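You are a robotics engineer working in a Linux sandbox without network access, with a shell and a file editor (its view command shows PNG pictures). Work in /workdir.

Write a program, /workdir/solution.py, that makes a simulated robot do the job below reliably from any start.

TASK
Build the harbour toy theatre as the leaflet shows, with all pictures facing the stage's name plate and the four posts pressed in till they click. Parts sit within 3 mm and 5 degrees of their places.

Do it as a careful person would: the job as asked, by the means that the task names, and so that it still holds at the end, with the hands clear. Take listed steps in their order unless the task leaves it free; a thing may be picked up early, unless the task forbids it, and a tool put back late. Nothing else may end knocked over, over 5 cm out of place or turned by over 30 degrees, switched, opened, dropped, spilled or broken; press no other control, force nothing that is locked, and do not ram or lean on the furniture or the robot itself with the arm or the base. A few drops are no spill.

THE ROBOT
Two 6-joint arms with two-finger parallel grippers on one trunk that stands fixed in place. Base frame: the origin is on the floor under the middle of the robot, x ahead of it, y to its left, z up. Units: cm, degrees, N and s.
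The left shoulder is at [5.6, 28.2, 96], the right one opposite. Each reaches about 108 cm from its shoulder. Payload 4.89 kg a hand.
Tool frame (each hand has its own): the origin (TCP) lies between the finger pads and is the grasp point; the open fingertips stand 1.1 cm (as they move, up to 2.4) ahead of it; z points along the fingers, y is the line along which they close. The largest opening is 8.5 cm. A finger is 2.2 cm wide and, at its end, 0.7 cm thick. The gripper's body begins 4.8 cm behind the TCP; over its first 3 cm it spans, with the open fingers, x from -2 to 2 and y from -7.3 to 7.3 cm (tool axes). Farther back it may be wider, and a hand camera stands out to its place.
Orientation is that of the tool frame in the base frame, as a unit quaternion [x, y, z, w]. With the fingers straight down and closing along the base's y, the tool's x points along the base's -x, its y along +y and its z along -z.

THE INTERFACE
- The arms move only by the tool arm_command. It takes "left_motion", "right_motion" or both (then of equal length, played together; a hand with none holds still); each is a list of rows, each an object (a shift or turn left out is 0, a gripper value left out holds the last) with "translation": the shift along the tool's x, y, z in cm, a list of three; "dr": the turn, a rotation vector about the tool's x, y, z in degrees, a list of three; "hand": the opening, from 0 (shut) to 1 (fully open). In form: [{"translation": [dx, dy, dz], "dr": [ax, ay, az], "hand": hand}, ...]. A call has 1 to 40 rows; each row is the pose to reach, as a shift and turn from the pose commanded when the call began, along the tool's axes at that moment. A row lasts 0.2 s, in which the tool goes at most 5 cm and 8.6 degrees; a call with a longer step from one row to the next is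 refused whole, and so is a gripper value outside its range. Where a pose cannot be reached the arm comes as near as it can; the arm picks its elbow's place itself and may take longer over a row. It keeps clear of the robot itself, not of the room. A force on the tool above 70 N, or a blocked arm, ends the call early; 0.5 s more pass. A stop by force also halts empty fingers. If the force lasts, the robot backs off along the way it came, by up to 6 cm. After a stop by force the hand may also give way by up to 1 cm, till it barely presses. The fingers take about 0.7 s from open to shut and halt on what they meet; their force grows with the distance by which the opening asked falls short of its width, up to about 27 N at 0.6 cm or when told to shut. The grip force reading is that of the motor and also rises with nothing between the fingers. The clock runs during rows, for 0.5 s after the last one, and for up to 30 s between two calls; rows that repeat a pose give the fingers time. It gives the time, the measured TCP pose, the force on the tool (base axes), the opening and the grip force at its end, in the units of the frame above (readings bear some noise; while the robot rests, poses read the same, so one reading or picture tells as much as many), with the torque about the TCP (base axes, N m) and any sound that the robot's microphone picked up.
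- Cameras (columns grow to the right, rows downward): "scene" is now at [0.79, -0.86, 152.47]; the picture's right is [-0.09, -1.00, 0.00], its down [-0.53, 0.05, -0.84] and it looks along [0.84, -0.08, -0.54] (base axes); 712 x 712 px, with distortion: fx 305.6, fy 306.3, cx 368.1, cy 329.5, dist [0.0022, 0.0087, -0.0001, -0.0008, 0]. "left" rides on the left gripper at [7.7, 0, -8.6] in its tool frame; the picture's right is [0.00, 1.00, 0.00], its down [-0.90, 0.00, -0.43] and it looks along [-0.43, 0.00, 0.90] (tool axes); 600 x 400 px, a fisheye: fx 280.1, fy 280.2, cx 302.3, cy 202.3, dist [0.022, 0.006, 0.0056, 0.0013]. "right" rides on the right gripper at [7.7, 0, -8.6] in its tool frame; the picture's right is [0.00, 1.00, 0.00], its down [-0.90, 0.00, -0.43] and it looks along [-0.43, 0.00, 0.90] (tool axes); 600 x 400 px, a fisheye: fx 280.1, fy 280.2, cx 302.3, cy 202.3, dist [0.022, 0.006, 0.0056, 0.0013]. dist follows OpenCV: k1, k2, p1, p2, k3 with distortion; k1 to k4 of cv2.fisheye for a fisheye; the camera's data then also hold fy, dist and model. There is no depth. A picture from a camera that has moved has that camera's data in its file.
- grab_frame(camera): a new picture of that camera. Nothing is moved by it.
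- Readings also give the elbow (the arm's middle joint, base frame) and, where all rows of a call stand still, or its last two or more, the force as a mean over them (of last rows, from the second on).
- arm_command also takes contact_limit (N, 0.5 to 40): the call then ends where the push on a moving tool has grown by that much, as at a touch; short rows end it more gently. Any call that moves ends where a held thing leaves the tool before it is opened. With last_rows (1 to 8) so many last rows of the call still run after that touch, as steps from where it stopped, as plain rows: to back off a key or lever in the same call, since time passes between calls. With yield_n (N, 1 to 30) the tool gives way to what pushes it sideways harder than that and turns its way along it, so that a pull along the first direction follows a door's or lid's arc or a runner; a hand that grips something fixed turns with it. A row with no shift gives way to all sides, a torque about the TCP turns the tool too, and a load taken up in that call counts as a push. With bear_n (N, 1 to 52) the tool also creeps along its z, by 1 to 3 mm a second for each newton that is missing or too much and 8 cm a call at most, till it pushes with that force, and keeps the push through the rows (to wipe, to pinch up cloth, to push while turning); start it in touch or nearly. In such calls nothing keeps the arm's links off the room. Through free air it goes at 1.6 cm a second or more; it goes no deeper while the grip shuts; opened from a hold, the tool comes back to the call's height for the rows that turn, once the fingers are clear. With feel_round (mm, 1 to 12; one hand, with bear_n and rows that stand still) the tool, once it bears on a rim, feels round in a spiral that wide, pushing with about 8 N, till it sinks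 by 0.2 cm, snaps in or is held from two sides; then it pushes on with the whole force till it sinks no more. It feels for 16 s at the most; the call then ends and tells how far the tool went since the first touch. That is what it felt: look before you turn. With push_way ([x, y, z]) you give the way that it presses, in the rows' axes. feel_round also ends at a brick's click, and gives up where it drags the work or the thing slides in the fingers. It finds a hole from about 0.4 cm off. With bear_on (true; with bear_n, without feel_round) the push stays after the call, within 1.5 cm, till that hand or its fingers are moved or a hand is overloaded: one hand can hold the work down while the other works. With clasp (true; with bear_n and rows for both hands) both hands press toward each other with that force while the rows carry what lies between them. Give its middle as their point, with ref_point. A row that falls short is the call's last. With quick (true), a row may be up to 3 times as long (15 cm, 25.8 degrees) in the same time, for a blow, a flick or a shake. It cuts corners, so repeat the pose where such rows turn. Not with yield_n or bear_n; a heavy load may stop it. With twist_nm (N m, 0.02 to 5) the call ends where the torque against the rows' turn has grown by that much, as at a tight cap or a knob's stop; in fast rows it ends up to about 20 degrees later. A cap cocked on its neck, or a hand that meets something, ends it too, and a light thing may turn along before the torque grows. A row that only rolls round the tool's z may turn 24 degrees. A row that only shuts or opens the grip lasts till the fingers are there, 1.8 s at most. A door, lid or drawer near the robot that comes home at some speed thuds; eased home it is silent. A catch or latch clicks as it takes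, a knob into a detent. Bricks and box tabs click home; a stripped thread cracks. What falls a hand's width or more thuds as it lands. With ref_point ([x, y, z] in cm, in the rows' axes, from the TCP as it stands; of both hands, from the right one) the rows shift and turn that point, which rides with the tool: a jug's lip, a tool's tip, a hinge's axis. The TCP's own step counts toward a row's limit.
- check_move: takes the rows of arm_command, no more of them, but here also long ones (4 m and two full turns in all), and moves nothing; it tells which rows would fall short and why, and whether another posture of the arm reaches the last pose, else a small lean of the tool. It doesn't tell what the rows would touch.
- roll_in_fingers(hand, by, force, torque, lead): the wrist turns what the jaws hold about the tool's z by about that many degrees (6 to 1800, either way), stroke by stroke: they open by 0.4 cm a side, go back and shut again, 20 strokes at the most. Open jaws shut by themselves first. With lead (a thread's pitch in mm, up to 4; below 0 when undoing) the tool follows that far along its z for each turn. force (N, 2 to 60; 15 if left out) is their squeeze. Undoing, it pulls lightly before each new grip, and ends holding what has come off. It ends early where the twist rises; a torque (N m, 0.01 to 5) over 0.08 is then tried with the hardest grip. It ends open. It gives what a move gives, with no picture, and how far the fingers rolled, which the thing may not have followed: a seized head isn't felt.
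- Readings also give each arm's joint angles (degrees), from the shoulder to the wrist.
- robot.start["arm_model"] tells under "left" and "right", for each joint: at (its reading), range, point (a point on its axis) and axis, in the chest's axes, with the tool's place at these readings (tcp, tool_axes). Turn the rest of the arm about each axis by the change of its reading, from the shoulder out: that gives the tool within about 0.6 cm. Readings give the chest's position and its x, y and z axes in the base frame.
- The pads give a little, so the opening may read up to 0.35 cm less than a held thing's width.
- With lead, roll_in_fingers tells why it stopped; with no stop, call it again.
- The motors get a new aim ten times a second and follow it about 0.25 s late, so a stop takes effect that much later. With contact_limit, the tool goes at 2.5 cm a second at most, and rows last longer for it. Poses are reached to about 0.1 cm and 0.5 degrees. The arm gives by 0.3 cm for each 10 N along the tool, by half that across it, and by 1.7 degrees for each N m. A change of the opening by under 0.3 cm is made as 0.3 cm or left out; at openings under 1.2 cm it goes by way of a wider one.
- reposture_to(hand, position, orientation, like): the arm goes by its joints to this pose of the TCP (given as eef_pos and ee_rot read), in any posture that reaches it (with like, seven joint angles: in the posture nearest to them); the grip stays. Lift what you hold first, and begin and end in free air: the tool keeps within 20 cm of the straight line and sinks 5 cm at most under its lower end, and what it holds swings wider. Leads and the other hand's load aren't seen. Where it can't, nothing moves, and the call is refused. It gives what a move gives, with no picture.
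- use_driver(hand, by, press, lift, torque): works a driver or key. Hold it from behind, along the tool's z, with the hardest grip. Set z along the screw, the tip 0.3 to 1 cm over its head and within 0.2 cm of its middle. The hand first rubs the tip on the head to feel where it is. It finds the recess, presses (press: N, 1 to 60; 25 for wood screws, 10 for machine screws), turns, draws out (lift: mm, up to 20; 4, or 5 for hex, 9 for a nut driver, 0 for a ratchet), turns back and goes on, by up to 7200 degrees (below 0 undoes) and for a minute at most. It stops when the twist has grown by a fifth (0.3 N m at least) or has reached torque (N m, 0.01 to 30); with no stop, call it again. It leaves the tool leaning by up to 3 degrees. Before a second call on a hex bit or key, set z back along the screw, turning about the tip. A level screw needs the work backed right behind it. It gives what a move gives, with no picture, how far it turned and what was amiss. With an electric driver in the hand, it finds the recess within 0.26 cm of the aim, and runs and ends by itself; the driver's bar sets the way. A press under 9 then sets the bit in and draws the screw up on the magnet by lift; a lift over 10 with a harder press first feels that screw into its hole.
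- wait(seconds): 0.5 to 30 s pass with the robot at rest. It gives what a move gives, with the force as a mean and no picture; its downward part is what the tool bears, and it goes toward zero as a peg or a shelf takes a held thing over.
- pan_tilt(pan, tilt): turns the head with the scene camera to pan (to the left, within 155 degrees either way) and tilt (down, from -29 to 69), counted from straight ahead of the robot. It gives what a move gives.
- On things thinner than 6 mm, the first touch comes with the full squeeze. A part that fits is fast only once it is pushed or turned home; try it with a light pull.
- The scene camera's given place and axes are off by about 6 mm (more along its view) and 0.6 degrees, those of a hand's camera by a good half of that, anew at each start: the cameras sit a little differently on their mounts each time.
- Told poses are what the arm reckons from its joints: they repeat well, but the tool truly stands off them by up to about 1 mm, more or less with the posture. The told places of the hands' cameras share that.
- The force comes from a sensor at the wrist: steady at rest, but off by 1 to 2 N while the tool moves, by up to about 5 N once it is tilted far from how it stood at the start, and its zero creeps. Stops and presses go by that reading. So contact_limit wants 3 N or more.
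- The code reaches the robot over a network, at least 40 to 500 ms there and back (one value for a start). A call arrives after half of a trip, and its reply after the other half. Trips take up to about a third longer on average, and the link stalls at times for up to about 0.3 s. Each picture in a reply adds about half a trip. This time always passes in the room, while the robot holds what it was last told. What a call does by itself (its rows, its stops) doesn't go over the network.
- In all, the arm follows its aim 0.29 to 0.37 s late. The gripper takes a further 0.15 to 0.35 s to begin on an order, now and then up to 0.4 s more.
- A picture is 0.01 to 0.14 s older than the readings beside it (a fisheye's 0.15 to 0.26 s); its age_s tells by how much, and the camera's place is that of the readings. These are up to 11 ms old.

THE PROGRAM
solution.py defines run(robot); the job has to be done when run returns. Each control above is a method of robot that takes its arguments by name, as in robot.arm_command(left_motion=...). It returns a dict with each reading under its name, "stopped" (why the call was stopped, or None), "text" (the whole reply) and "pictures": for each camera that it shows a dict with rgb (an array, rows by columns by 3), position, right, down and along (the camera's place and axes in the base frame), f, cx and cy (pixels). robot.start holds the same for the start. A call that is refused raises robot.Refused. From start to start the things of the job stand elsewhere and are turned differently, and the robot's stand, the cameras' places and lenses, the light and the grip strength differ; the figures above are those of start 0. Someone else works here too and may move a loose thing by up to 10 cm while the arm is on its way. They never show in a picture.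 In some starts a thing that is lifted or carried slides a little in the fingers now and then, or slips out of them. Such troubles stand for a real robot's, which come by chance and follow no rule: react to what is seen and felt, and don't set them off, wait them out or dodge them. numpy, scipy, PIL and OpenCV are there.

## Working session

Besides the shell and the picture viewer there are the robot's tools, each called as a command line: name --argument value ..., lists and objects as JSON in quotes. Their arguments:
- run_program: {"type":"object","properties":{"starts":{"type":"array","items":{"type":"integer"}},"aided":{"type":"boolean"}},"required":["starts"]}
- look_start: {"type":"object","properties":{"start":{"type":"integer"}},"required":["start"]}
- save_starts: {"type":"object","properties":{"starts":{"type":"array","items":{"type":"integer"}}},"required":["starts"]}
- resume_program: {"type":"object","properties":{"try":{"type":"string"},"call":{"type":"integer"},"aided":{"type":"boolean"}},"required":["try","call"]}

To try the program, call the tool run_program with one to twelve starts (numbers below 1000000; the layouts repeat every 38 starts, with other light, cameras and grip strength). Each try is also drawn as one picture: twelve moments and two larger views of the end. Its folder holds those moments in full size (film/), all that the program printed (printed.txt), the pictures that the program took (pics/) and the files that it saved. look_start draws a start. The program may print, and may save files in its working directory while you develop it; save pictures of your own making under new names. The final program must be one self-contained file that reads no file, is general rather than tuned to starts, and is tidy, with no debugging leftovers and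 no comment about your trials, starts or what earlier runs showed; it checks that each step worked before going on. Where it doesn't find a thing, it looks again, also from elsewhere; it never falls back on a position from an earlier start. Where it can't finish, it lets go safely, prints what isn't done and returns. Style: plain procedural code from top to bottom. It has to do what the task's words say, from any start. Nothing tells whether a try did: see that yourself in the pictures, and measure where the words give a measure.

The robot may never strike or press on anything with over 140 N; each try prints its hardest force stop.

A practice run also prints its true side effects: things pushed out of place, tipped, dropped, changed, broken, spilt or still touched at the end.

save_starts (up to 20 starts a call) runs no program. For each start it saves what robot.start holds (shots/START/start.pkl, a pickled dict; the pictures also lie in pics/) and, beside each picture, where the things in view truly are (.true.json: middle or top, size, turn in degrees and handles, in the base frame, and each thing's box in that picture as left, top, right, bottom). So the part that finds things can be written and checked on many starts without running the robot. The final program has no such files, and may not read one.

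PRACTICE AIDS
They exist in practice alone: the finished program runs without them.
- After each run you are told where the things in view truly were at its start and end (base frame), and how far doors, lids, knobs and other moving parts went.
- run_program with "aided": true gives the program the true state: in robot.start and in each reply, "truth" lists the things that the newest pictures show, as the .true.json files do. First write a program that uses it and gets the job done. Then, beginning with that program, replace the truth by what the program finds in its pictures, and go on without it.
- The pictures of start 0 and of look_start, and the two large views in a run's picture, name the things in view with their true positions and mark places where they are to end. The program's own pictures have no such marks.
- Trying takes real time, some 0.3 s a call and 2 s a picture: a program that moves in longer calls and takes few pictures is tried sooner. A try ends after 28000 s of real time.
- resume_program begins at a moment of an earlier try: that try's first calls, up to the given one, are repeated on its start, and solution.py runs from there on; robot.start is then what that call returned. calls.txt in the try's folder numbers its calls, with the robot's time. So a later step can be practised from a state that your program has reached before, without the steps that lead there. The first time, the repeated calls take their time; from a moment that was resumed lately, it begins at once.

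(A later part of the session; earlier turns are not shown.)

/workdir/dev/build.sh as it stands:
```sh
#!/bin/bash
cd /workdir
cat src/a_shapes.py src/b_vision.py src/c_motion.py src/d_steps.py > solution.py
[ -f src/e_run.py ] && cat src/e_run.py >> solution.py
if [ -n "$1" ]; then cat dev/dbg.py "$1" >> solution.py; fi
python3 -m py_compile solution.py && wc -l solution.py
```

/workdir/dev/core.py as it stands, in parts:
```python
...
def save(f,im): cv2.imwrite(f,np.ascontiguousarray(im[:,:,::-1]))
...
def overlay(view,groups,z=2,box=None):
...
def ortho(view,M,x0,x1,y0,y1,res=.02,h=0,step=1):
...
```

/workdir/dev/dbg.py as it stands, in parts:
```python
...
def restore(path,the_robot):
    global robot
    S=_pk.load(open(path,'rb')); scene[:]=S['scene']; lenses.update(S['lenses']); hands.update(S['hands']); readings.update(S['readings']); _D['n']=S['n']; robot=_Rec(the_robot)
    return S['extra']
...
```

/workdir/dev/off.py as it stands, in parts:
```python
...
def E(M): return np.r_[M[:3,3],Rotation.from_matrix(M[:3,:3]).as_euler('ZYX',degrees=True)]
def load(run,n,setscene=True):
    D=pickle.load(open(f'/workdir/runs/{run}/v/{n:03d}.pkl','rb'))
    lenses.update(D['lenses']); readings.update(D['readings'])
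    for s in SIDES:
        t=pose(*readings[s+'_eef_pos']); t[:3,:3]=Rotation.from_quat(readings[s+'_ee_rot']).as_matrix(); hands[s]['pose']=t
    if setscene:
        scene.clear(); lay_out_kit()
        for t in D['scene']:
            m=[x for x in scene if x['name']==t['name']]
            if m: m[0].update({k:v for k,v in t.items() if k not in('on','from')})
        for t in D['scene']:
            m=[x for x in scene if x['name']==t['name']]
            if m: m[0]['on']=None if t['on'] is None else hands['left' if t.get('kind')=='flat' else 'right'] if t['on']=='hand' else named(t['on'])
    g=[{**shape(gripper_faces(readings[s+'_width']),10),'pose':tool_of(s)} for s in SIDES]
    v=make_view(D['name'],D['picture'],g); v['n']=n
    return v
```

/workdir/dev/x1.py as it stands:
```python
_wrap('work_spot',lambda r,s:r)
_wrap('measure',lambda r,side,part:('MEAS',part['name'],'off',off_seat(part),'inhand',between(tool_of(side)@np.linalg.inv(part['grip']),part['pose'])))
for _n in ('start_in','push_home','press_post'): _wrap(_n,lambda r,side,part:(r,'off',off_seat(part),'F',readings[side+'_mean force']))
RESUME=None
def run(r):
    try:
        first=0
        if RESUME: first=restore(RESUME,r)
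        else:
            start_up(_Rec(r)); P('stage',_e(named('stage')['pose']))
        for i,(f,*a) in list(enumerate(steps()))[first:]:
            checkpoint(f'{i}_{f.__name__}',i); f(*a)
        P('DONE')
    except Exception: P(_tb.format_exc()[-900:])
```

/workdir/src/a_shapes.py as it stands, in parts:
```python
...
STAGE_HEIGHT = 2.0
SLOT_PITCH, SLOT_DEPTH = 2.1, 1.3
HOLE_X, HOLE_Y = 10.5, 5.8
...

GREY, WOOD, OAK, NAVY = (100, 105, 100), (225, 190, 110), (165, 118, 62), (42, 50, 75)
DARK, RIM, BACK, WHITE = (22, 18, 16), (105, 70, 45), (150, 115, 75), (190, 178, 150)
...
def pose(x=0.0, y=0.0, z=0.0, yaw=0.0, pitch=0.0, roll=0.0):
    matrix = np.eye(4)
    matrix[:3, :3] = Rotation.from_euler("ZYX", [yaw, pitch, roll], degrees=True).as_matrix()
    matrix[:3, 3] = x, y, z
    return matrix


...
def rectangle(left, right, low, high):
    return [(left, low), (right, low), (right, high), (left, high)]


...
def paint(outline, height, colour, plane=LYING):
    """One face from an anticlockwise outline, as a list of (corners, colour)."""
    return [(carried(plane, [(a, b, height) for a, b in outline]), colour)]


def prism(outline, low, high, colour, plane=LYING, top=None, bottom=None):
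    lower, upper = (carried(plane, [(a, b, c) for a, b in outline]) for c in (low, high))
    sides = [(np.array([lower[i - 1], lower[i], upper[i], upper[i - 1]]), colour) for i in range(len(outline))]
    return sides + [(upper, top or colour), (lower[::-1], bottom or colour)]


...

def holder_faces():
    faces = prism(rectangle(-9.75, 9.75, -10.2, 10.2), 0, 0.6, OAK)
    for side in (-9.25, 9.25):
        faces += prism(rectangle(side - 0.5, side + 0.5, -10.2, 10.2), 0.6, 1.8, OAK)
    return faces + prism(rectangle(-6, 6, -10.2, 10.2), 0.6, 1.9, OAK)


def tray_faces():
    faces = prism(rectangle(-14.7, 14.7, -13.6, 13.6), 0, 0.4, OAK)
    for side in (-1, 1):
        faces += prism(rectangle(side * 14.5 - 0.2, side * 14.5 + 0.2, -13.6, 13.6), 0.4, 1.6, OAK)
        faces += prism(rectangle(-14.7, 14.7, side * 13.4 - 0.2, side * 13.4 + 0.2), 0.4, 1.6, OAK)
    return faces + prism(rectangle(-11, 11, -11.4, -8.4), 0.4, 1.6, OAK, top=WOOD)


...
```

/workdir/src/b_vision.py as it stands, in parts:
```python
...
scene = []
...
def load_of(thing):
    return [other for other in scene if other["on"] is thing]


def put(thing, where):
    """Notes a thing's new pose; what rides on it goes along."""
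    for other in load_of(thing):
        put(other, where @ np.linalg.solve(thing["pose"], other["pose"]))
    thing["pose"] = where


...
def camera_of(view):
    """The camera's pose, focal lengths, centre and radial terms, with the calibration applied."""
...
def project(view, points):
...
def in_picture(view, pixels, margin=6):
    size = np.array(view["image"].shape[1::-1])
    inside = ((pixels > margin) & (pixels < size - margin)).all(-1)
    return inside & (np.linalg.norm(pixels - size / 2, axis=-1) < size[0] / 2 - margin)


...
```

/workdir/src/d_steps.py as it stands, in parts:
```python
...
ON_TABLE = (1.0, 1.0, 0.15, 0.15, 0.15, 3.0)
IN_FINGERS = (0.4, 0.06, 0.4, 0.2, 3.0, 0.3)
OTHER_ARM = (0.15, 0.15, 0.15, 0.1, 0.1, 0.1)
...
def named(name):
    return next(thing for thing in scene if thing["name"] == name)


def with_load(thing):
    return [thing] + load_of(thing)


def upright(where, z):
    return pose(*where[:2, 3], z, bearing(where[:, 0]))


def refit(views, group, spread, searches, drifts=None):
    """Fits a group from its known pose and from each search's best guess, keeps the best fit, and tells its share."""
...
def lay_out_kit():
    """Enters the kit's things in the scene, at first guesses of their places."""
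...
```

View /workdir/dev/a.png

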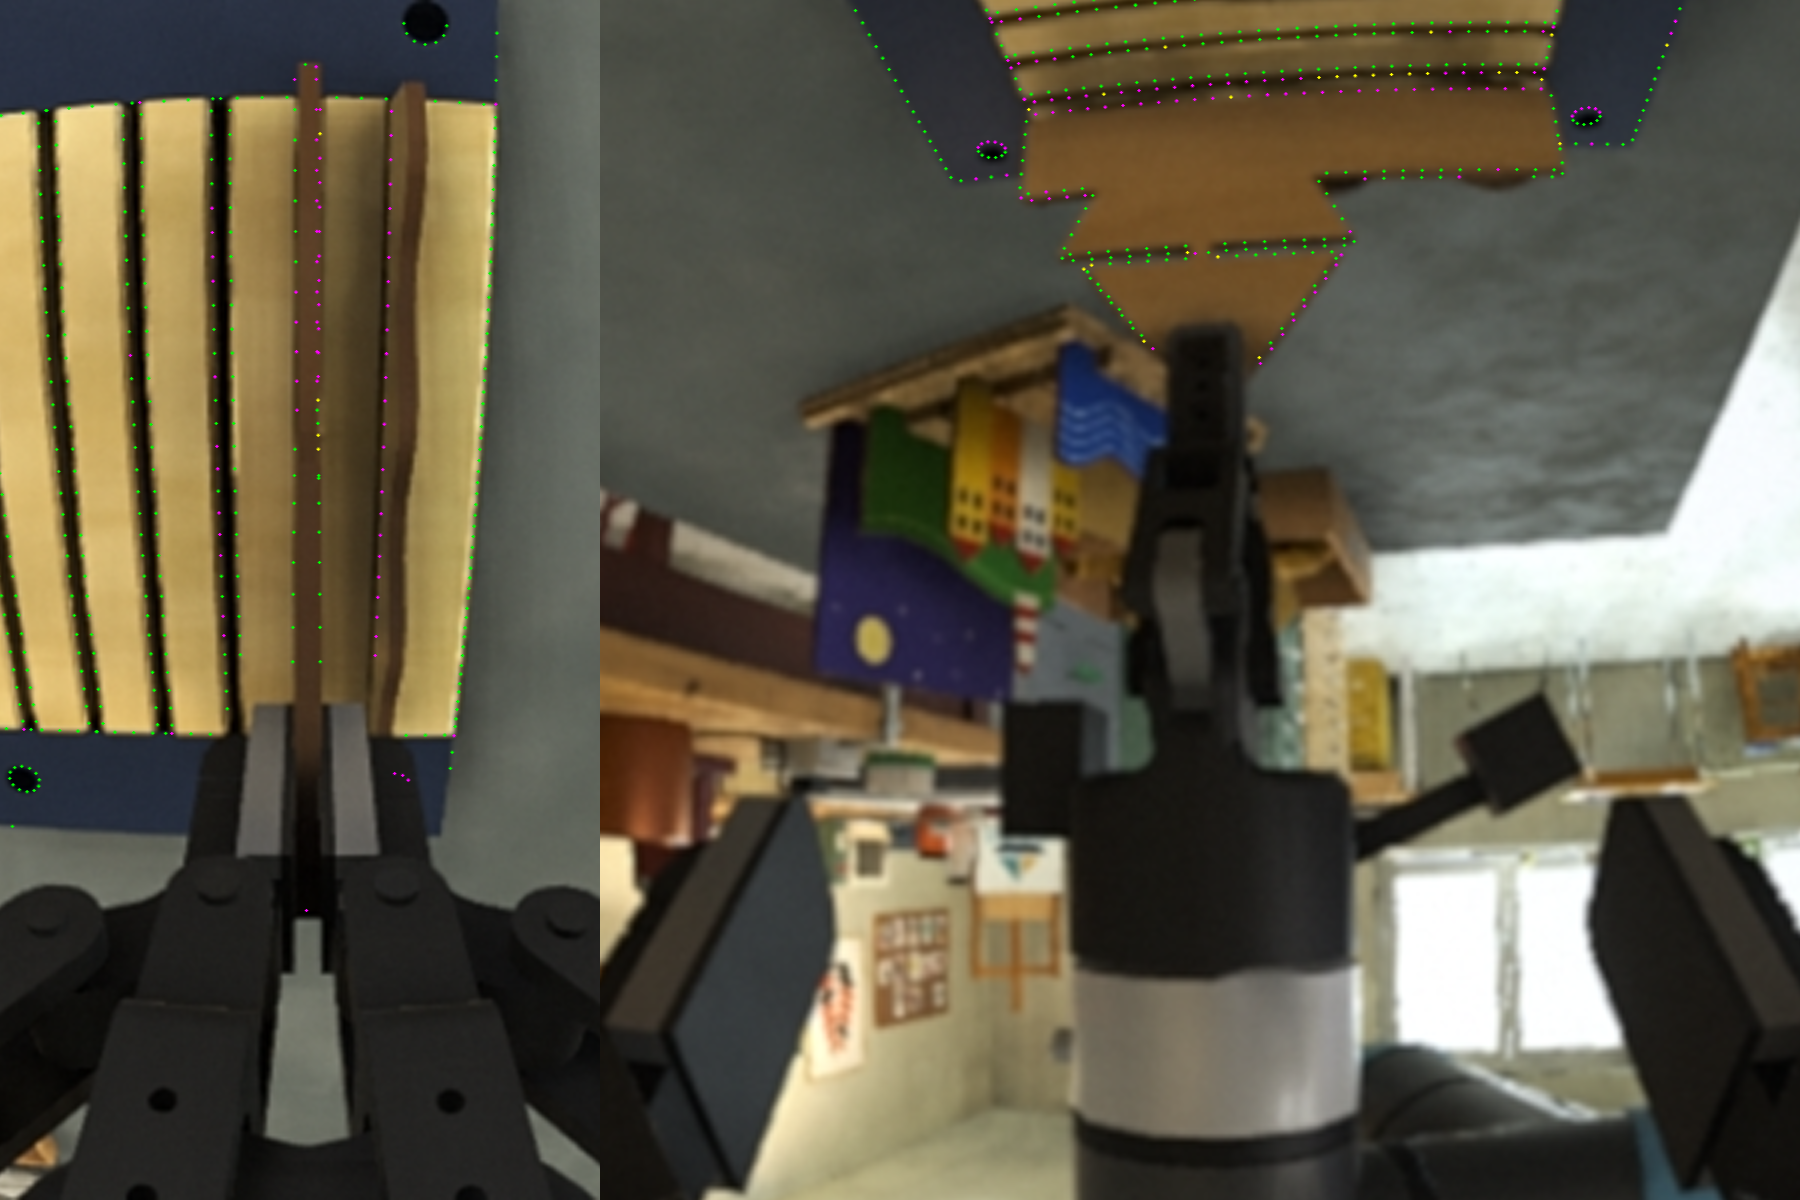

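```bash
cd /workdir && ls runs/013_start2/ck && grep -E "CHECK|measure|start_in|push_home|Trouble" runs/013_start2/log.txt | sed 's/array//g' | cut -c1-200; tail -40 runs/013_start2/log.txt | cut -c1-200
```

```text
063_0_set_flat.pkl
089_1_set_flat.pkl
115_2_set_flat.pkl
141_3_set_flat.pkl
167_4_pull_holder.pkl
177_5_set_flat.pkl
202_6_set_flat.pkl
228_7_return_holder.pkl
[ 63] CHECKPOINT 0_set_flat time 141.5 cpu 14
[ 79] measure ('MEAS', 'low wave', 'off', ([ 0.17, -0.03,  8.39, -0.34, -0.01,  0.13]), 'inhand', ([ 0.12,  0.09, -0.04,  0.04, -0.02,  0.06]))
[ 82] measure ('MEAS', 'low wave', 'off', ([ 0.09, -0.04,  2.09,  0.23, -0.5 ,  0.02]), 'inhand', ([ 0.14,  0.08, -0.04,  0.05, -0.14, -0.19]))
[ 84] start_in (True, 'off', ([ 0.02,  0.03,  0.81, -0.15, -0.16, -0.09]), 'F', [0.3, 0.15, -0.56])
[ 85] push_home (None, 'off', ([ 0.03,  0.  ,  0.14, -0.15, -0.16, -0.09]), 'F', [-1.51, 1.28, 7.8])
[ 87] measure ('MEAS', 'low wave', 'off', ([-0.03, -0.07,  0.07, -0.21,  0.02,  0.53]), 'inhand', ([ 0.09, -0.01, -0.12, -0.01,  0.07,  0.43]))
[ 89] CHECKPOINT 1_set_flat time 202.3 cpu 21
[105] measure ('MEAS', 'sailing boat', 'off', ([-0.04,  0.14, 12.12,  0.25, -0.05, -0.23]), 'inhand', ([-0.09,  0.02, -0.14,  0.06,  0.1 , -0.37]))
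[108] measure ('MEAS', 'sailing boat', 'off', ([-0.08, -0.01,  1.9 , -0.1 ,  0.03,  0.28]), 'inhand', ([-0.11,  0.09, -0.28, -0.06, -0.06,  0.2 ]))
[110] start_in (True, 'off', ([ 0.05,  0.03,  0.77, -0.1 ,  0.03,  0.28]), 'F', [-1.56, 0.36, 0.14])
[111] push_home (None, 'off', ([ 0.04,  0.02, -0.01, -0.05, -0.23,  0.28]), 'F', [-2.18, 0.43, 3.62])
[113] measure ('MEAS', 'sailing boat', 'off', ([-0.  , -0.05,  0.1 , -0.06, -0.59,  0.1 ]), 'inhand', ([-0.13,  0.04, -0.18,  0.  , -0.37,  0.04]))
[115] CHECKPOINT 2_set_flat time 258.4 cpu 28
[131] measure ('MEAS', 'high wave', 'off', ([ 0.21, -0.02, 13.21, -0.4 , -0.34,  0.1 ]), 'inhand', ([ 0.11,  0.05, -0.18, -0.24, -0.41, -0.1 ]))
[134] measure ('MEAS', 'high wave', 'off', ([-0.06, -0.02,  2.07,  0.01, -0.39,  0.05]), 'inhand', ([ 0.12,  0.04, -0.16, -0.06, -0.55,  0.  ]))
[136] start_in (True, 'off', ([ 0.06, -0.02,  0.81,  0.35, -0.01,  0.16]), 'F', [0.58, 0.23, 0.12])
[137] push_home (None, 'off', ([ 0.  , -0.03,  0.19,  0.21, -0.09,  0.16]), 'F', [-0.9, 1.6, 9.27])
[139] measure ('MEAS', 'high wave', 'off', ([ 0.02, -0.02,  0.19,  0.2 , -0.34,  0.05]), 'inhand', ([ 0.11,  0.08, -0.13, -0.1 , -0.84, -0.09]))
[141] CHECKPOINT 3_set_flat time 316.2 cpu 36
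[157] measure ('MEAS', 'harbour houses', 'off', ([ 0.11,  0.08, 13.25,  0.18, -0.25,  0.08]), 'inhand', ([ 0.  ,  0.01, -0.09,  0.03, -0.12, -0.19]))
[160] measure ('MEAS', 'harbour houses', 'off', ([-0.04, -0.02,  2.03, -0.04,  0.09,  0.38]), 'inhand', ([ 0.02,  0.1 , -0.07,  0.13,  0.  ,  0.12]))
[162] start_in (True, 'off', ([ 0.02, -0.01,  0.79,  0.07,  0.06, -0.12]), 'F', [-0.33, 0.8, -1.15])
[163] push_home (None, 'off', ([ 0.02, -0.05,  0.15,  0.07,  0.06,  0.02]), 'F', [-1.43, 1.0, 7.19])
[165] measure ('MEAS', 'harbour houses', 'off', ([ 0.04, -0.04,  0.16, -0.01,  0.01, -0.07]), 'inhand', ([ 0.05,  0.11, -0.06,  0.06,  0.01,  0.02]))
[167] CHECKPOINT 4_pull_holder time 373.1 cpu 43
[177] CHECKPOINT 5_set_flat time 392.8 cpu 45
[192] measure ('MEAS', 'lighthouse hill', 'off', ([ 0.14,  0.11, 13.17, -0.19,  0.19, -0.16]), 'inhand', ([ 0.13, -0.  , -0.19, -0.13,  0.4 , -0.2 ]))
[195] measure ('MEAS', 'lighthouse hill', 'off', ([-0.04, -0.07,  2.  , -0.12,  0.1 , -0.08]), 'inhand', ([ 0.06,  0.  , -0.16, -0.12,  0.33, -0.08]))
[197] start_in (True, 'off', ([-0.05, -0.04,  0.83, -0.01,  0.07, -0.08]), 'F', [0.03, -0.28, -0.58])
[198] push_home (None, 'off', ([-0.04, -0.08,  0.13, -0.01,  0.07, -0.08]), 'F', [-0.49, 0.54, 8.47])
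[200] measure ('MEAS', 'lighthouse hill', 'off', ([-0.04, -0.05,  0.14,  0.02,  0.31, -0.01]), 'inhand', ([ 0.08,  0.06, -0.18, -0.1 ,  0.56, -0.05]))
[202] CHECKPOINT 6_set_flat time 445.8 cpu 52
[218] measure ('MEAS', 'night sky', 'off', ([-0.08,  0.11, 15.72, -0.17, -0.44, -0.44]), 'inhand', ([-0.09,  0.06,  0.  , -0.14,  0.07, -0.13]))
[221] measure ('MEAS', 'night sky', 'off', ([ 0.02,  0.09,  2.13,  0.19, -0.02, -0.23]), 'inhand', ([-0.04,  0.04,  0.  , -0.11, -0.16, -0.19]))
[223] start_in (True, 'off', ([-0.03, -0.05,  0.77, -0.11,  0.18,  0.25]), 'F', [0.04, 0.88, -0.83])
[224] push_home (None, 'off', ([-0.05, -0.1 ,  0.2 , -0.03,  0.04,  0.25]), 'F', [-2.38, -0.84, 8.11])
[226] measure ('MEAS', 'night sky', 'off', ([-0.04, -0.11,  0.23, -0.01, -0.05,  0.05]), 'inhand', ([-0.06,  0.05,  0.04, -0.12, -0.18, -0.39]))
[228] CHECKPOINT 7_return_holder time 501.1 cpu 59
    raise Trouble(f"the {base['name']} isn't where it was seen")
<run_path>.Trouble: the holder isn't where it was seen
[226] search ('night sky', 0.64, array([59.66, -0.09, 74.77, 31.32,  0.27,  0.06]))
[226] align ([225, 226], [('night sky', array([59.66, -0.04, 74.83, 30.97,  0.07, -0.08]))], array([0.81]))
[226] align ([225, 226], [('stage', array([62.34, -4.42, 75.98, 30.88,  0.09, -0.05])), ('night sky', array([59.67, -0.03, 74.91, 30.93,  0.04, -0.06]))], array([0.71, 0.8 ]))
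[226] measure ('MEAS', 'night sky', 'off', array([-0.04, -0.11,  0.23, -0.01, -0.05,  0.05]), 'inhand', array([-0.06,  0.05,  0.04, -0.12, -0.18, -0.39]))
[228] CHECKPOINT 7_return_holder time 501.1 cpu 59
[232] align ([232], [('holder', array([ 82.69,  18.1 ,  73.77, -87.79,   0.  ,   0.02]))], array([0.34]))
[232] search ('holder', 0.72, array([ 82.56,  17.61,  74.  , -87.81,   0.  ,   0.  ]))
[232] align ([232], [('holder', array([ 82.69,  18.09,  73.77, -87.79,   0.  ,   0.02]))], array([0.34]))
[235] align ([235], [('holder', array([ 82.58,  18.09,  73.86, -87.73,   0.01,   0.02]))], array([0.32]))
[235] search ('holder', 0.71, array([ 82.68,  18.51,  74.  , -87.81,   0.  ,   0.  ]))
[235] align ([235], [('holder', array([ 82.58,  18.09,  73.86, -87.73,   0.01,   0.02]))], array([0.33]))
[237] align ([237], [('holder', array([ 82.61,  17.96,  73.98, -87.73,  -0.02,   0.03]))], array([0.4]))
[237] search ('holder', 0.7, array([ 82.41,  17.6 ,  74.  , -87.81,   0.  ,   0.  ]))
[237] align ([237], [('holder', array([ 82.61,  17.96,  73.98, -87.73,  -0.02,   0.03]))], array([0.4]))
[240] align ([240], [('holder', array([ 82.68,  18.09,  73.77, -87.76,   0.  ,   0.02]))], array([0.34]))
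[240] search ('holder', 0.71, array([ 82.44,  18.55,  74.  , -87.73,   0.  ,   0.  ]))
[240] align ([240], [('holder', array([ 82.68,  18.09,  73.77, -87.76,  -0.  ,   0.02]))], array([0.34]))
[243] align ([243], [('holder', array([ 82.6 ,  18.1 ,  73.86, -87.68,   0.01,   0.03]))], array([0.3]))
[243] search ('holder', 0.71, array([ 82.59,  18.56,  74.  , -87.73,   0.  ,   0.  ]))
[243] align ([243], [('holder', array([ 82.6 ,  18.1 ,  73.86, -87.68,   0.01,   0.03]))], array([0.3]))
[245] align ([245], [('holder', array([ 82.65,  17.97,  73.97, -87.8 ,  -0.01,   0.03]))], array([0.37]))
[245] search ('holder', 0.7, array([ 82.33,  17.5 ,  74.  , -87.73,   0.  ,   0.  ]))
[245] align ([245], [('holder', array([ 82.66,  17.97,  73.97, -87.8 ,  -0.01,   0.03]))], array([0.37]))
[247] align ([247], [('holder', array([ 82.67,  18.24,  74.  , -87.83,   0.01,   0.  ]))], array([0.35]))
[247] search ('holder', 0.71, array([ 82.44,  18.55,  74.  , -87.73,   0.  ,   0.  ]))
[247] align ([247], [('holder', array([ 82.66,  18.24,  74.01, -87.84,   0.01,  -0.  ]))], array([0.35]))
[247] Traceback (most recent call last):
  File "solution.py", line 1126, in run
    checkpoint(f'{i}_{f.__name__}',i); f(*a)
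                                       ~^^^^
  File "solution.py", line 1054, in return_holder
    slide("left", holder, (0, 0, 0), 1.9, holder["home"])
    ~~~~~^^^^^^^^^^^^^^^^^^^^^^^^^^^^^^^^^^^^^^^^^^^^^^^^
  File "solution.py", line 740, in slide
    overlook(side, base)
    ~~~~~~~~^^^^^^^^^^^^
  File "solution.py", line 711, in overlook
    raise Trouble(f"the {base['name']} isn't where it was seen")
<run_path>.Trouble: the holder isn't where it was seen
```

```bash
cd /workdir && cat > dev/t5.py <<'EOF'
exec(open('/workdir/dev/off.py').read())
ims=[]
for n in (232,237,247):
    a=load('013_start2',n); h=named('holder'); put(h,pose(82.65,18.1,74,-87.8))
    ims.append(np.vstack([cv2.resize(a['picture']['rgb'],(660,440)),ortho(a,h['pose'],-11,11,-11,11,res=1/30,h=1.9)]))
save('dev/a.png',np.hstack(ims))
EOF
python3 dev/t5.py; python3 - <<'EOF'
import json,glob
for t in json.load(open(glob.glob('/workdir/shots/2/pics/*scene*.true.json')[0])) if isinstance(json.load(open(glob.glob('/workdir/shots/2/pics/*scene*.true.json')[0])),list) else json.load(open(glob.glob('/workdir/shots/2/pics/*scene*.true.json')[0])).items(): print(str(t)[:400])
EOF
```

```text
('time_s', 0.0)
('things', [{'name': 'toy theatre stage', 'centre': [88.9, -11.0, 75.0], 'size': [25.0, 15.0, 2.0], 'yaw': 32.0, 'tilt': 0, 'foot_top_z': [74.0, 76.0], 'box': [311, 281, 386, 335]}, {'name': 'low wave flat', 'centre': [85.4, 15.4, 76.8], 'size': [17.0, 0.4, 4.4], 'yaw': -87.0, 'tilt': 0, 'foot_top_z': [74.6, 79.0], 'box': [247, 311, 300, 324]}, {'name': 'sailing boat flat', 'centre': [92.4, 15.8, 
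```

View /workdir/dev/a.png

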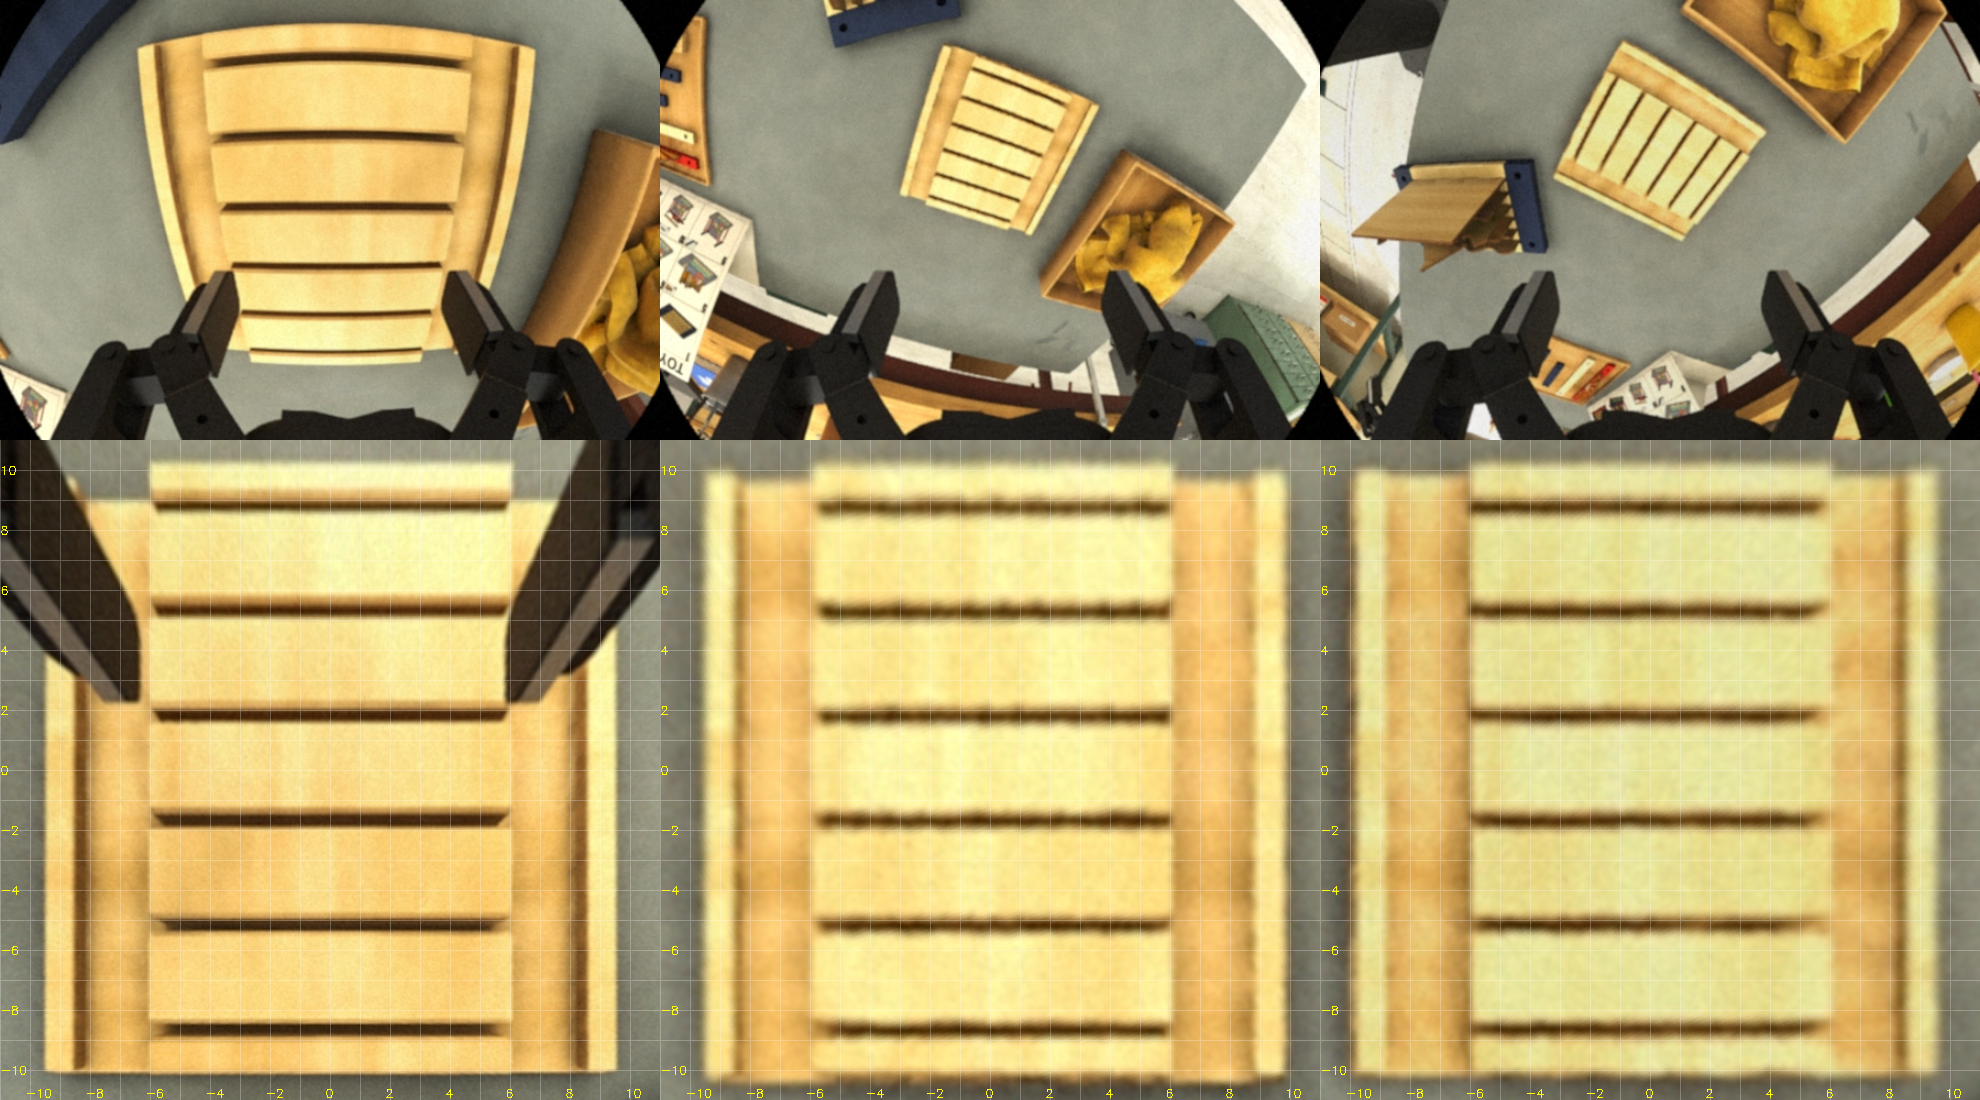

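```bash
cd /workdir && python3 - <<'EOF'
import re
p='src/a_shapes.py'; s=open(p).read()
s=s.replace("SLOT_PITCH, SLOT_DEPTH = 2.1, 1.3","SLOT_PITCH, SLOT_DEPTH = 2.1, 1.2")
old=s[s.index("def holder_faces"):s.index("def tray_faces")]
new='''def holder_faces():
    faces = prism(rectangle(-9.7, 9.7, -10.1, 10.1), 0, 0.6, BACK, top=OAK)
    for left, right in ((-9.7, -8.7), (-6, 6), (8.7, 9.7)):
        faces += prism(rectangle(left, right, -10.1, 10.1), 0.6, 1.85, RIM, top=PINE)
    for y in 3.5 * (np.arange(6) - 2.5):
        faces += paint(rectangle(-6, 6, y - 0.22, y + 0.22), 1.851, (70, 45, 20))
    return faces


'''
s=s.replace(old,new).replace("GREY, WOOD, OAK, NAVY = (100, 105, 100), (225, 190, 110), (165, 118, 62), (42, 50, 75)","GREY, NAVY = (100, 105, 100), (42, 50, 75)\nWOOD, PINE, OAK = (225, 190, 110), (205, 165, 100), (165, 118, 62)")
open(p,'w').write(s)
p='src/d_steps.py'; s=open(p).read()
s=s.replace("IN_FINGERS = (0.4, 0.06, 0.4, 0.2, 3.0, 0.3)","IN_FINGERS = (0.4, 0.03, 0.4, 0.03, 3.0, 0.03)")
open(p,'w').write(s)
EOF
cat > dev/t5.py <<'EOF'
exec(open('/workdir/dev/off.py').read())
ims=[]
for run in ('013_start2','013_start0'):
  for f in sorted(glob.glob(f'runs/{run}/v/*')):
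    n=int(f[-7:-4]); a=load(run,n); h=named('holder')
    if a['name']!='left': continue
    p=project(a,h['pose'][None,:3,3])
    if not in_picture(a,p,80)[0] or np.linalg.norm(camera_of(a)[0][:2,3]-h['pose'][:2,3])>22: continue
    put(h,upright(h['pose'],74))
    s=refit([a],with_load(h),ON_TABLE,[((12,12,0,0,0,25),1.2)]); print(run,n,len(load_of(h)),round(s,2),E(h['pose']))
    if n in (9,66,92,232) and run=='013_start2': ims.append(overlay(a,[with_load(h)],2)[:,150:1050])
save('dev/a.png',np.vstack([np.hstack(ims[:2]),np.hstack(ims[2:4])]) if len(ims)>3 else np.hstack(ims))
EOF
python3 dev/t5.py
```

```text
013_start2 9 6 0.63 [ 90.49  16.01  73.97 -86.84  -0.15  -0.35]
013_start2 65 6 0.63 [ 90.44  16.    74.06 -87.81   0.25  -0.32]
013_start2 67 6 0.38 [ 90.48  16.    74.11 -88.3    0.1   -0.1 ]
013_start2 92 5 0.62 [ 90.49  16.01  74.07 -87.82   0.23  -0.17]
013_start2 94 5 0.61 [ 90.55  15.98  74.17 -87.82   0.24   0.02]
013_start2 118 4 0.78 [ 90.44  15.96  74.15 -87.72   0.3   -0.35]
013_start2 120 4 0.71 [ 90.47  15.93  74.14 -87.79   0.06  -0.43]
013_start2 144 3 0.75 [ 90.46  15.95  74.11 -87.78   0.23  -0.3 ]
013_start2 146 3 0.61 [ 90.54  15.92  74.12 -87.79   0.05  -0.23]
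013_start2 171 2 0.63 [ 90.6   16.    73.9  -87.65   0.02   0.43]
013_start2 177 2 0.85 [ 82.72  18.06  74.04 -87.92  -0.01  -0.19]
013_start2 179 2 0.59 [ 82.73  18.24  73.94 -87.97   0.23  -0.07]
013_start2 181 2 0.57 [ 82.78  18.17  74.03 -87.75   0.     0.14]
013_start2 205 1 0.75 [ 82.75  18.14  74.02 -87.85   0.12  -0.09]
013_start2 207 1 0.67 [ 82.78  18.17  74.06 -87.81   0.1   -0.08]
013_start2 232 0 0.71 [ 82.76  18.19  73.99 -87.73   0.08   0.22]
013_start2 235 0 0.84 [ 82.76  18.09  73.94 -87.83   0.03  -0.01]
013_start2 237 0 0.89 [ 82.72  17.98  74.03 -87.86  -0.03  -0.06]
013_start2 240 0 0.68 [ 82.78  18.13  73.94 -87.72  -0.     0.37]
013_start2 243 0 0.84 [ 82.76  18.09  73.93 -87.81   0.02  -0.02]
013_start2 245 0 0.87 [ 82.75  17.99  74.02 -87.8   -0.03  -0.05]
013_start2 247 0 0.8 [ 82.74  18.18  73.96 -87.78  -0.03  -0.02]
013_start0 9 6 0.53 [ 86.05  28.97  74.   -73.77   0.17  -0.15]
013_start0 65 6 0.61 [ 85.93  28.89  74.05 -73.72  -0.23  -0.11]
013_start0 67 6 0.44 [ 85.85  28.94  74.13 -73.43  -0.18   0.01]
013_start0 91 5 0.64 [ 85.95  28.86  74.03 -73.63  -0.33   0.06]
013_start0 93 5 0.59 [ 85.94  28.91  74.09 -73.61  -0.16   0.11]
```

View /workdir/dev/a.png

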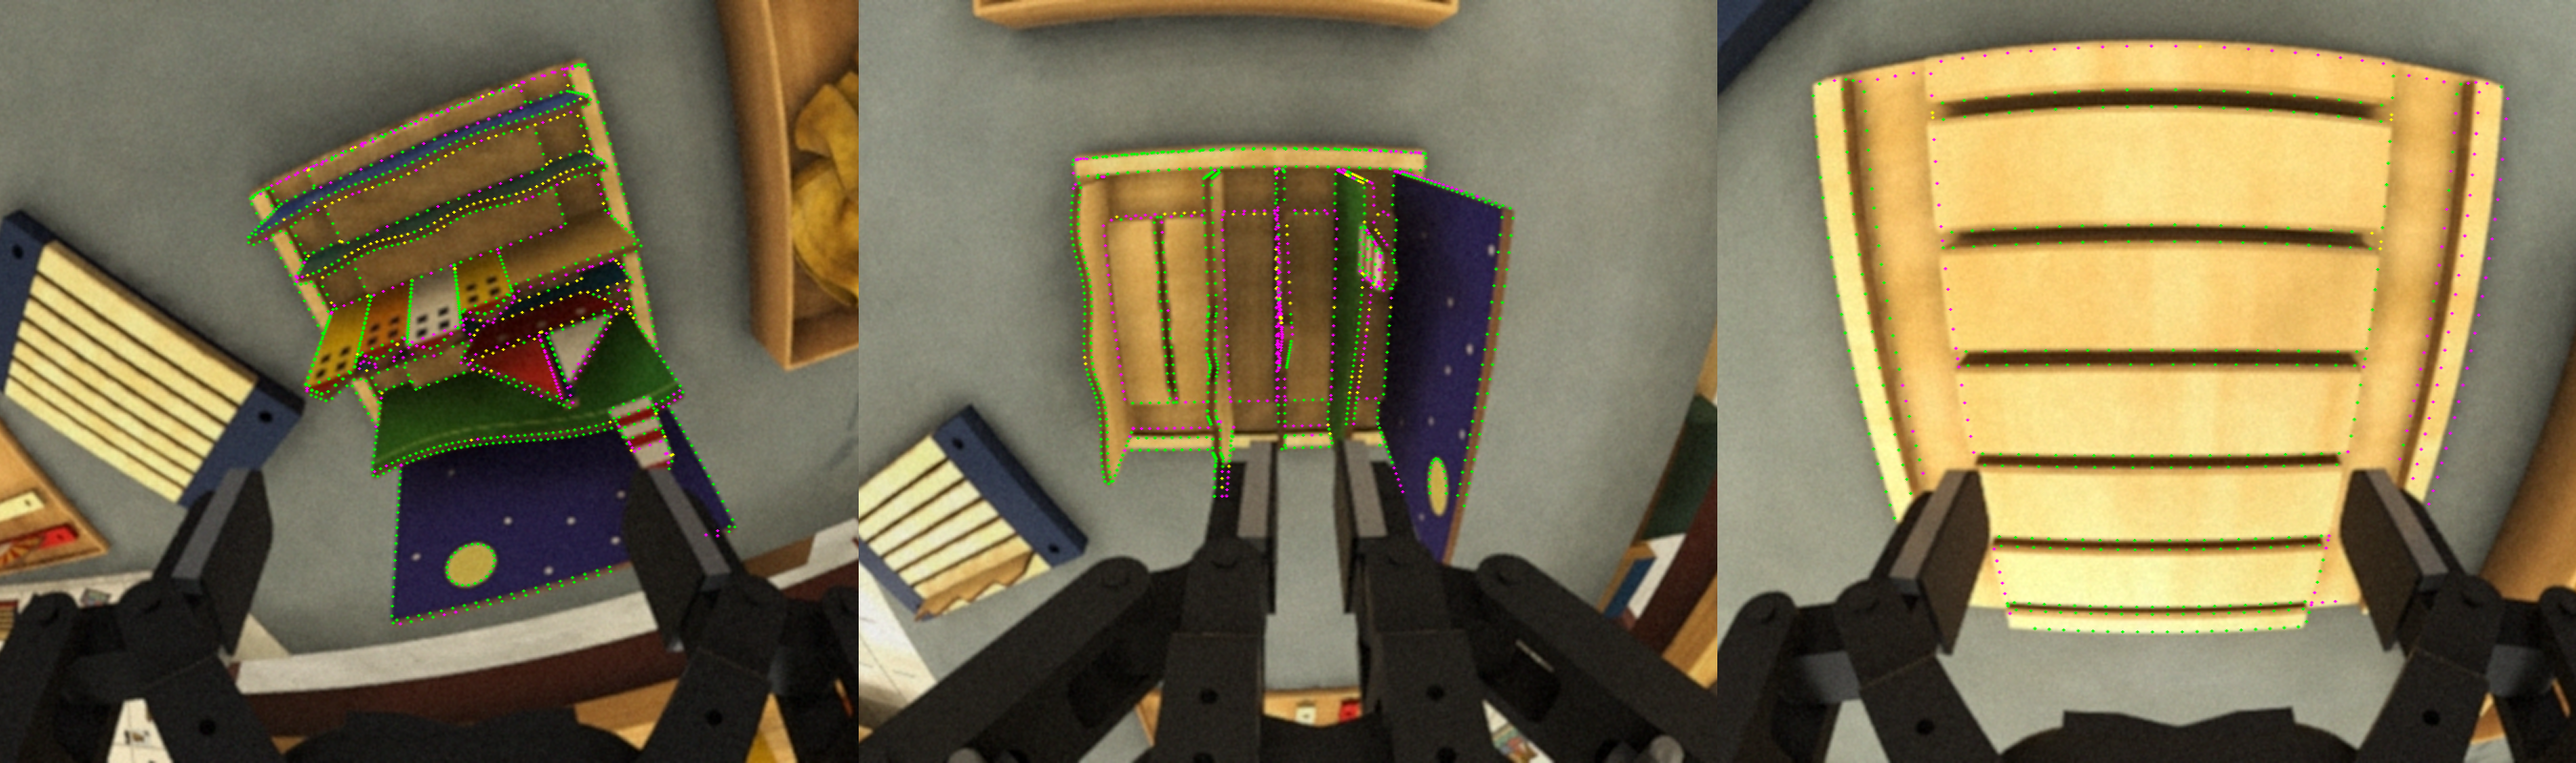

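```bash
cd /workdir && sed -i 's/-10.1, 10.1/-10.2, 10.2/g' src/a_shapes.py && python3 - <<'EOF'
p='dev/dbg.py'; s=open(p).read()
s=s.replace("S=_pk.load(open(path,'rb')); scene[:]=S['scene'];","lay_out_kit(); M={t['name']:t for t in scene}\n    S=_pk.load(open(path,'rb')); scene[:]=S['scene']\n    for t in scene: t.update({k:M[t['name']][k] for k in ('faces','points','spans')})\n   ")
open(p,'w').write(s)
EOF
cat > dev/res.sh <<'EOF'
#!/bin/bash
# usage: res.sh <try> <call> [x-file]   builds a debug solution that resumes from that checkpoint
cd /workdir
f=$(ls runs/$1/ck/$(printf %03d $2)_* | tail -1)
sed "s#^RESUME=None#RESUME='/workdir/$f'#" ${3:-dev/x1.py} > dev/_x.py
dev/build.sh dev/_x.py; echo $f
EOF
chmod +x dev/res.sh; sed -i 's/^\(.*\)show(r,\*a,\*\*k)); return r/\1str(show(r,*a,**k)).replace("array","")); return r/' dev/dbg.py; sed -i "s/if t.get('kind')/if t.get('kind')/" dev/off.py; dev/res.sh 013_start2 228; sed -n 22,34p dev/dbg.py
```

```text
1134 solution.py
runs/013_start2/ck/228_7_return_holder.pkl
                if k!='arm_command' or o or extra or out['stopped'] or _D.get('all'):
                    L(k,h[0],o,out.get(h+'_eef_pos'),'F',out.get(h+'_mean force',out.get(h+'_wrist_force')),'w',out.get(h+'_width'),(out['stopped'] or '')[:75],' | '.join(extra)[:400])
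            return out
        return f
def _state():
    return {'scene':scene,'lenses':lenses,'hands':hands,'readings':{k:v for k,v in readings.items() if k not in('pictures',)},'n':_D['n']}
def checkpoint(tag,extra=None):
    _pk.dump({**_state(),'extra':extra},open(f"ck/{_D['n']:03d}_{tag.replace(' ','_')}.pkl",'wb')); L('CHECKPOINT',tag,'time',readings.get('time'),'cpu',round(_tm.process_time()))
def restore(path,the_robot):
    global robot
    lay_out_kit(); M={t['name']:t for t in scene}
    S=_pk.load(open(path,'rb')); scene[:]=S['scene']
    for t in scene: t.update({k:M[t['name']][k] for k in ('faces','points','spans')})
```

resume_program --try "013_start2" --call 228

```text
start 2: the program ran to its end; ended at 591 s after 37 calls; force stops 0; side effects: none; picture: runs/014_start2/film.png
truly, at the start (base frame, cm): toy theatre stage middle [88.9, -11.0, 75.0], turned 32.0 degrees; low wave flat middle [85.4, 15.4, 76.8], turned -87.0 degrees; sailing boat flat middle [92.4, 15.8, 80.5], turned -87.0 degrees; high wave flat middle [81.9, 15.2, 78.0], turned -87.0 degrees; harbour houses flat middle [88.9, 15.6, 79.9], turned -87.0 degrees; lighthouse hill flat middle [95.9, 16.0, 81.7], turned -87.0 degrees; night sky flat middle [99.4, 16.2, 82.4], turned -87.0 degrees; blue side rail middle [87.0, -40.2, 74.8], turned -89.0 degrees; blue side rail middle [92.2, -44.0, 74.8], turned -87.0 degrees; plain back beam middle [97.1, -41.8, 74.8], turned -88.0 degrees; sunburst front beam middle [102.1, -41.7, 76.6], turned -88.0 degrees; red theatre post middle [81.4, -33.4, 83.7], turned -88.0 degrees; red theatre post middle [81.6, -39.4, 83.7], turned -88.0 degrees; red theatre post middle [81.8, -45.4, 83.7], turned -88.0 degrees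; red theatre post middle [82.0, -51.4, 83.7], turned -88.0 degrees; theatre frame tray middle [91.7, -42.0, 74.8], turned -88.0 degrees
truly, at the end (base frame, cm): toy theatre stage middle [62.5, -4.5, 75.0], turned 31.0 degrees; low wave flat middle [65.2, -8.9, 77.0], turned 31.0 degrees; sailing boat flat middle [64.2, -7.1, 80.7], turned 31.0 degrees; high wave flat middle [63.1, -5.3, 78.2], turned 31.0 degrees; harbour houses flat middle [62.0, -3.6, 80.1], turned 31.0 degrees; lighthouse hill flat middle [60.9, -1.8, 81.9], turned 31.0 degrees; night sky flat middle [59.8, 0.0, 82.6], turned 31.0 degrees; blue side rail middle [87.0, -40.2, 74.8], turned -89.0 degrees; blue side rail middle [92.2, -44.0, 74.8], turned -87.0 degrees; plain back beam middle [97.1, -41.8, 74.8], turned -88.0 degrees; sunburst front beam middle [102.1, -41.7, 76.6], turned -88.0 degrees; red theatre post middle [50.5, -4.9, 84.1], turned 43.0 degrees; red theatre post middle [81.6, -39.4, 83.7], turned -88.0 degrees; red theatre post middle [81.8, -45.4, 83.7], turned -88.0 degrees; red theatre post middle [82.0, -51.4, 83.7], turned -88.0 degrees
[265] Traceback (most recent call last):
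  File "solution.py", line 1132, in run
    checkpoint(f'{i}_{f.__name__}',i); f(*a)
                                       ~^^^^
  File "solution.py", line 1008, in set_post
    install("right", post, 3.5)
    ~~~~~~~^^^^^^^^^^^^^^^^^^^^
  File "solution.py", line 986, in install
    place(side, part)
    ~~~~~^^^^^^^^^^^^
  File "solution.py", line 976, in place
    move(side, raised(tool_of(side), 5), pace=0.5)
    ~~~~^^^^^^^^^^^^^^^^^^^^^^^^^^^^^^^^^^^^^^^^^^
  File "solution.py", line 595, in move
    raise Trouble(f"the {side} arm fell short of {target[:3, 3].round()}: {readings['stopped']}")
<run_path>.Trouble: the right arm fell short of [51. -5. 94.]: None
```

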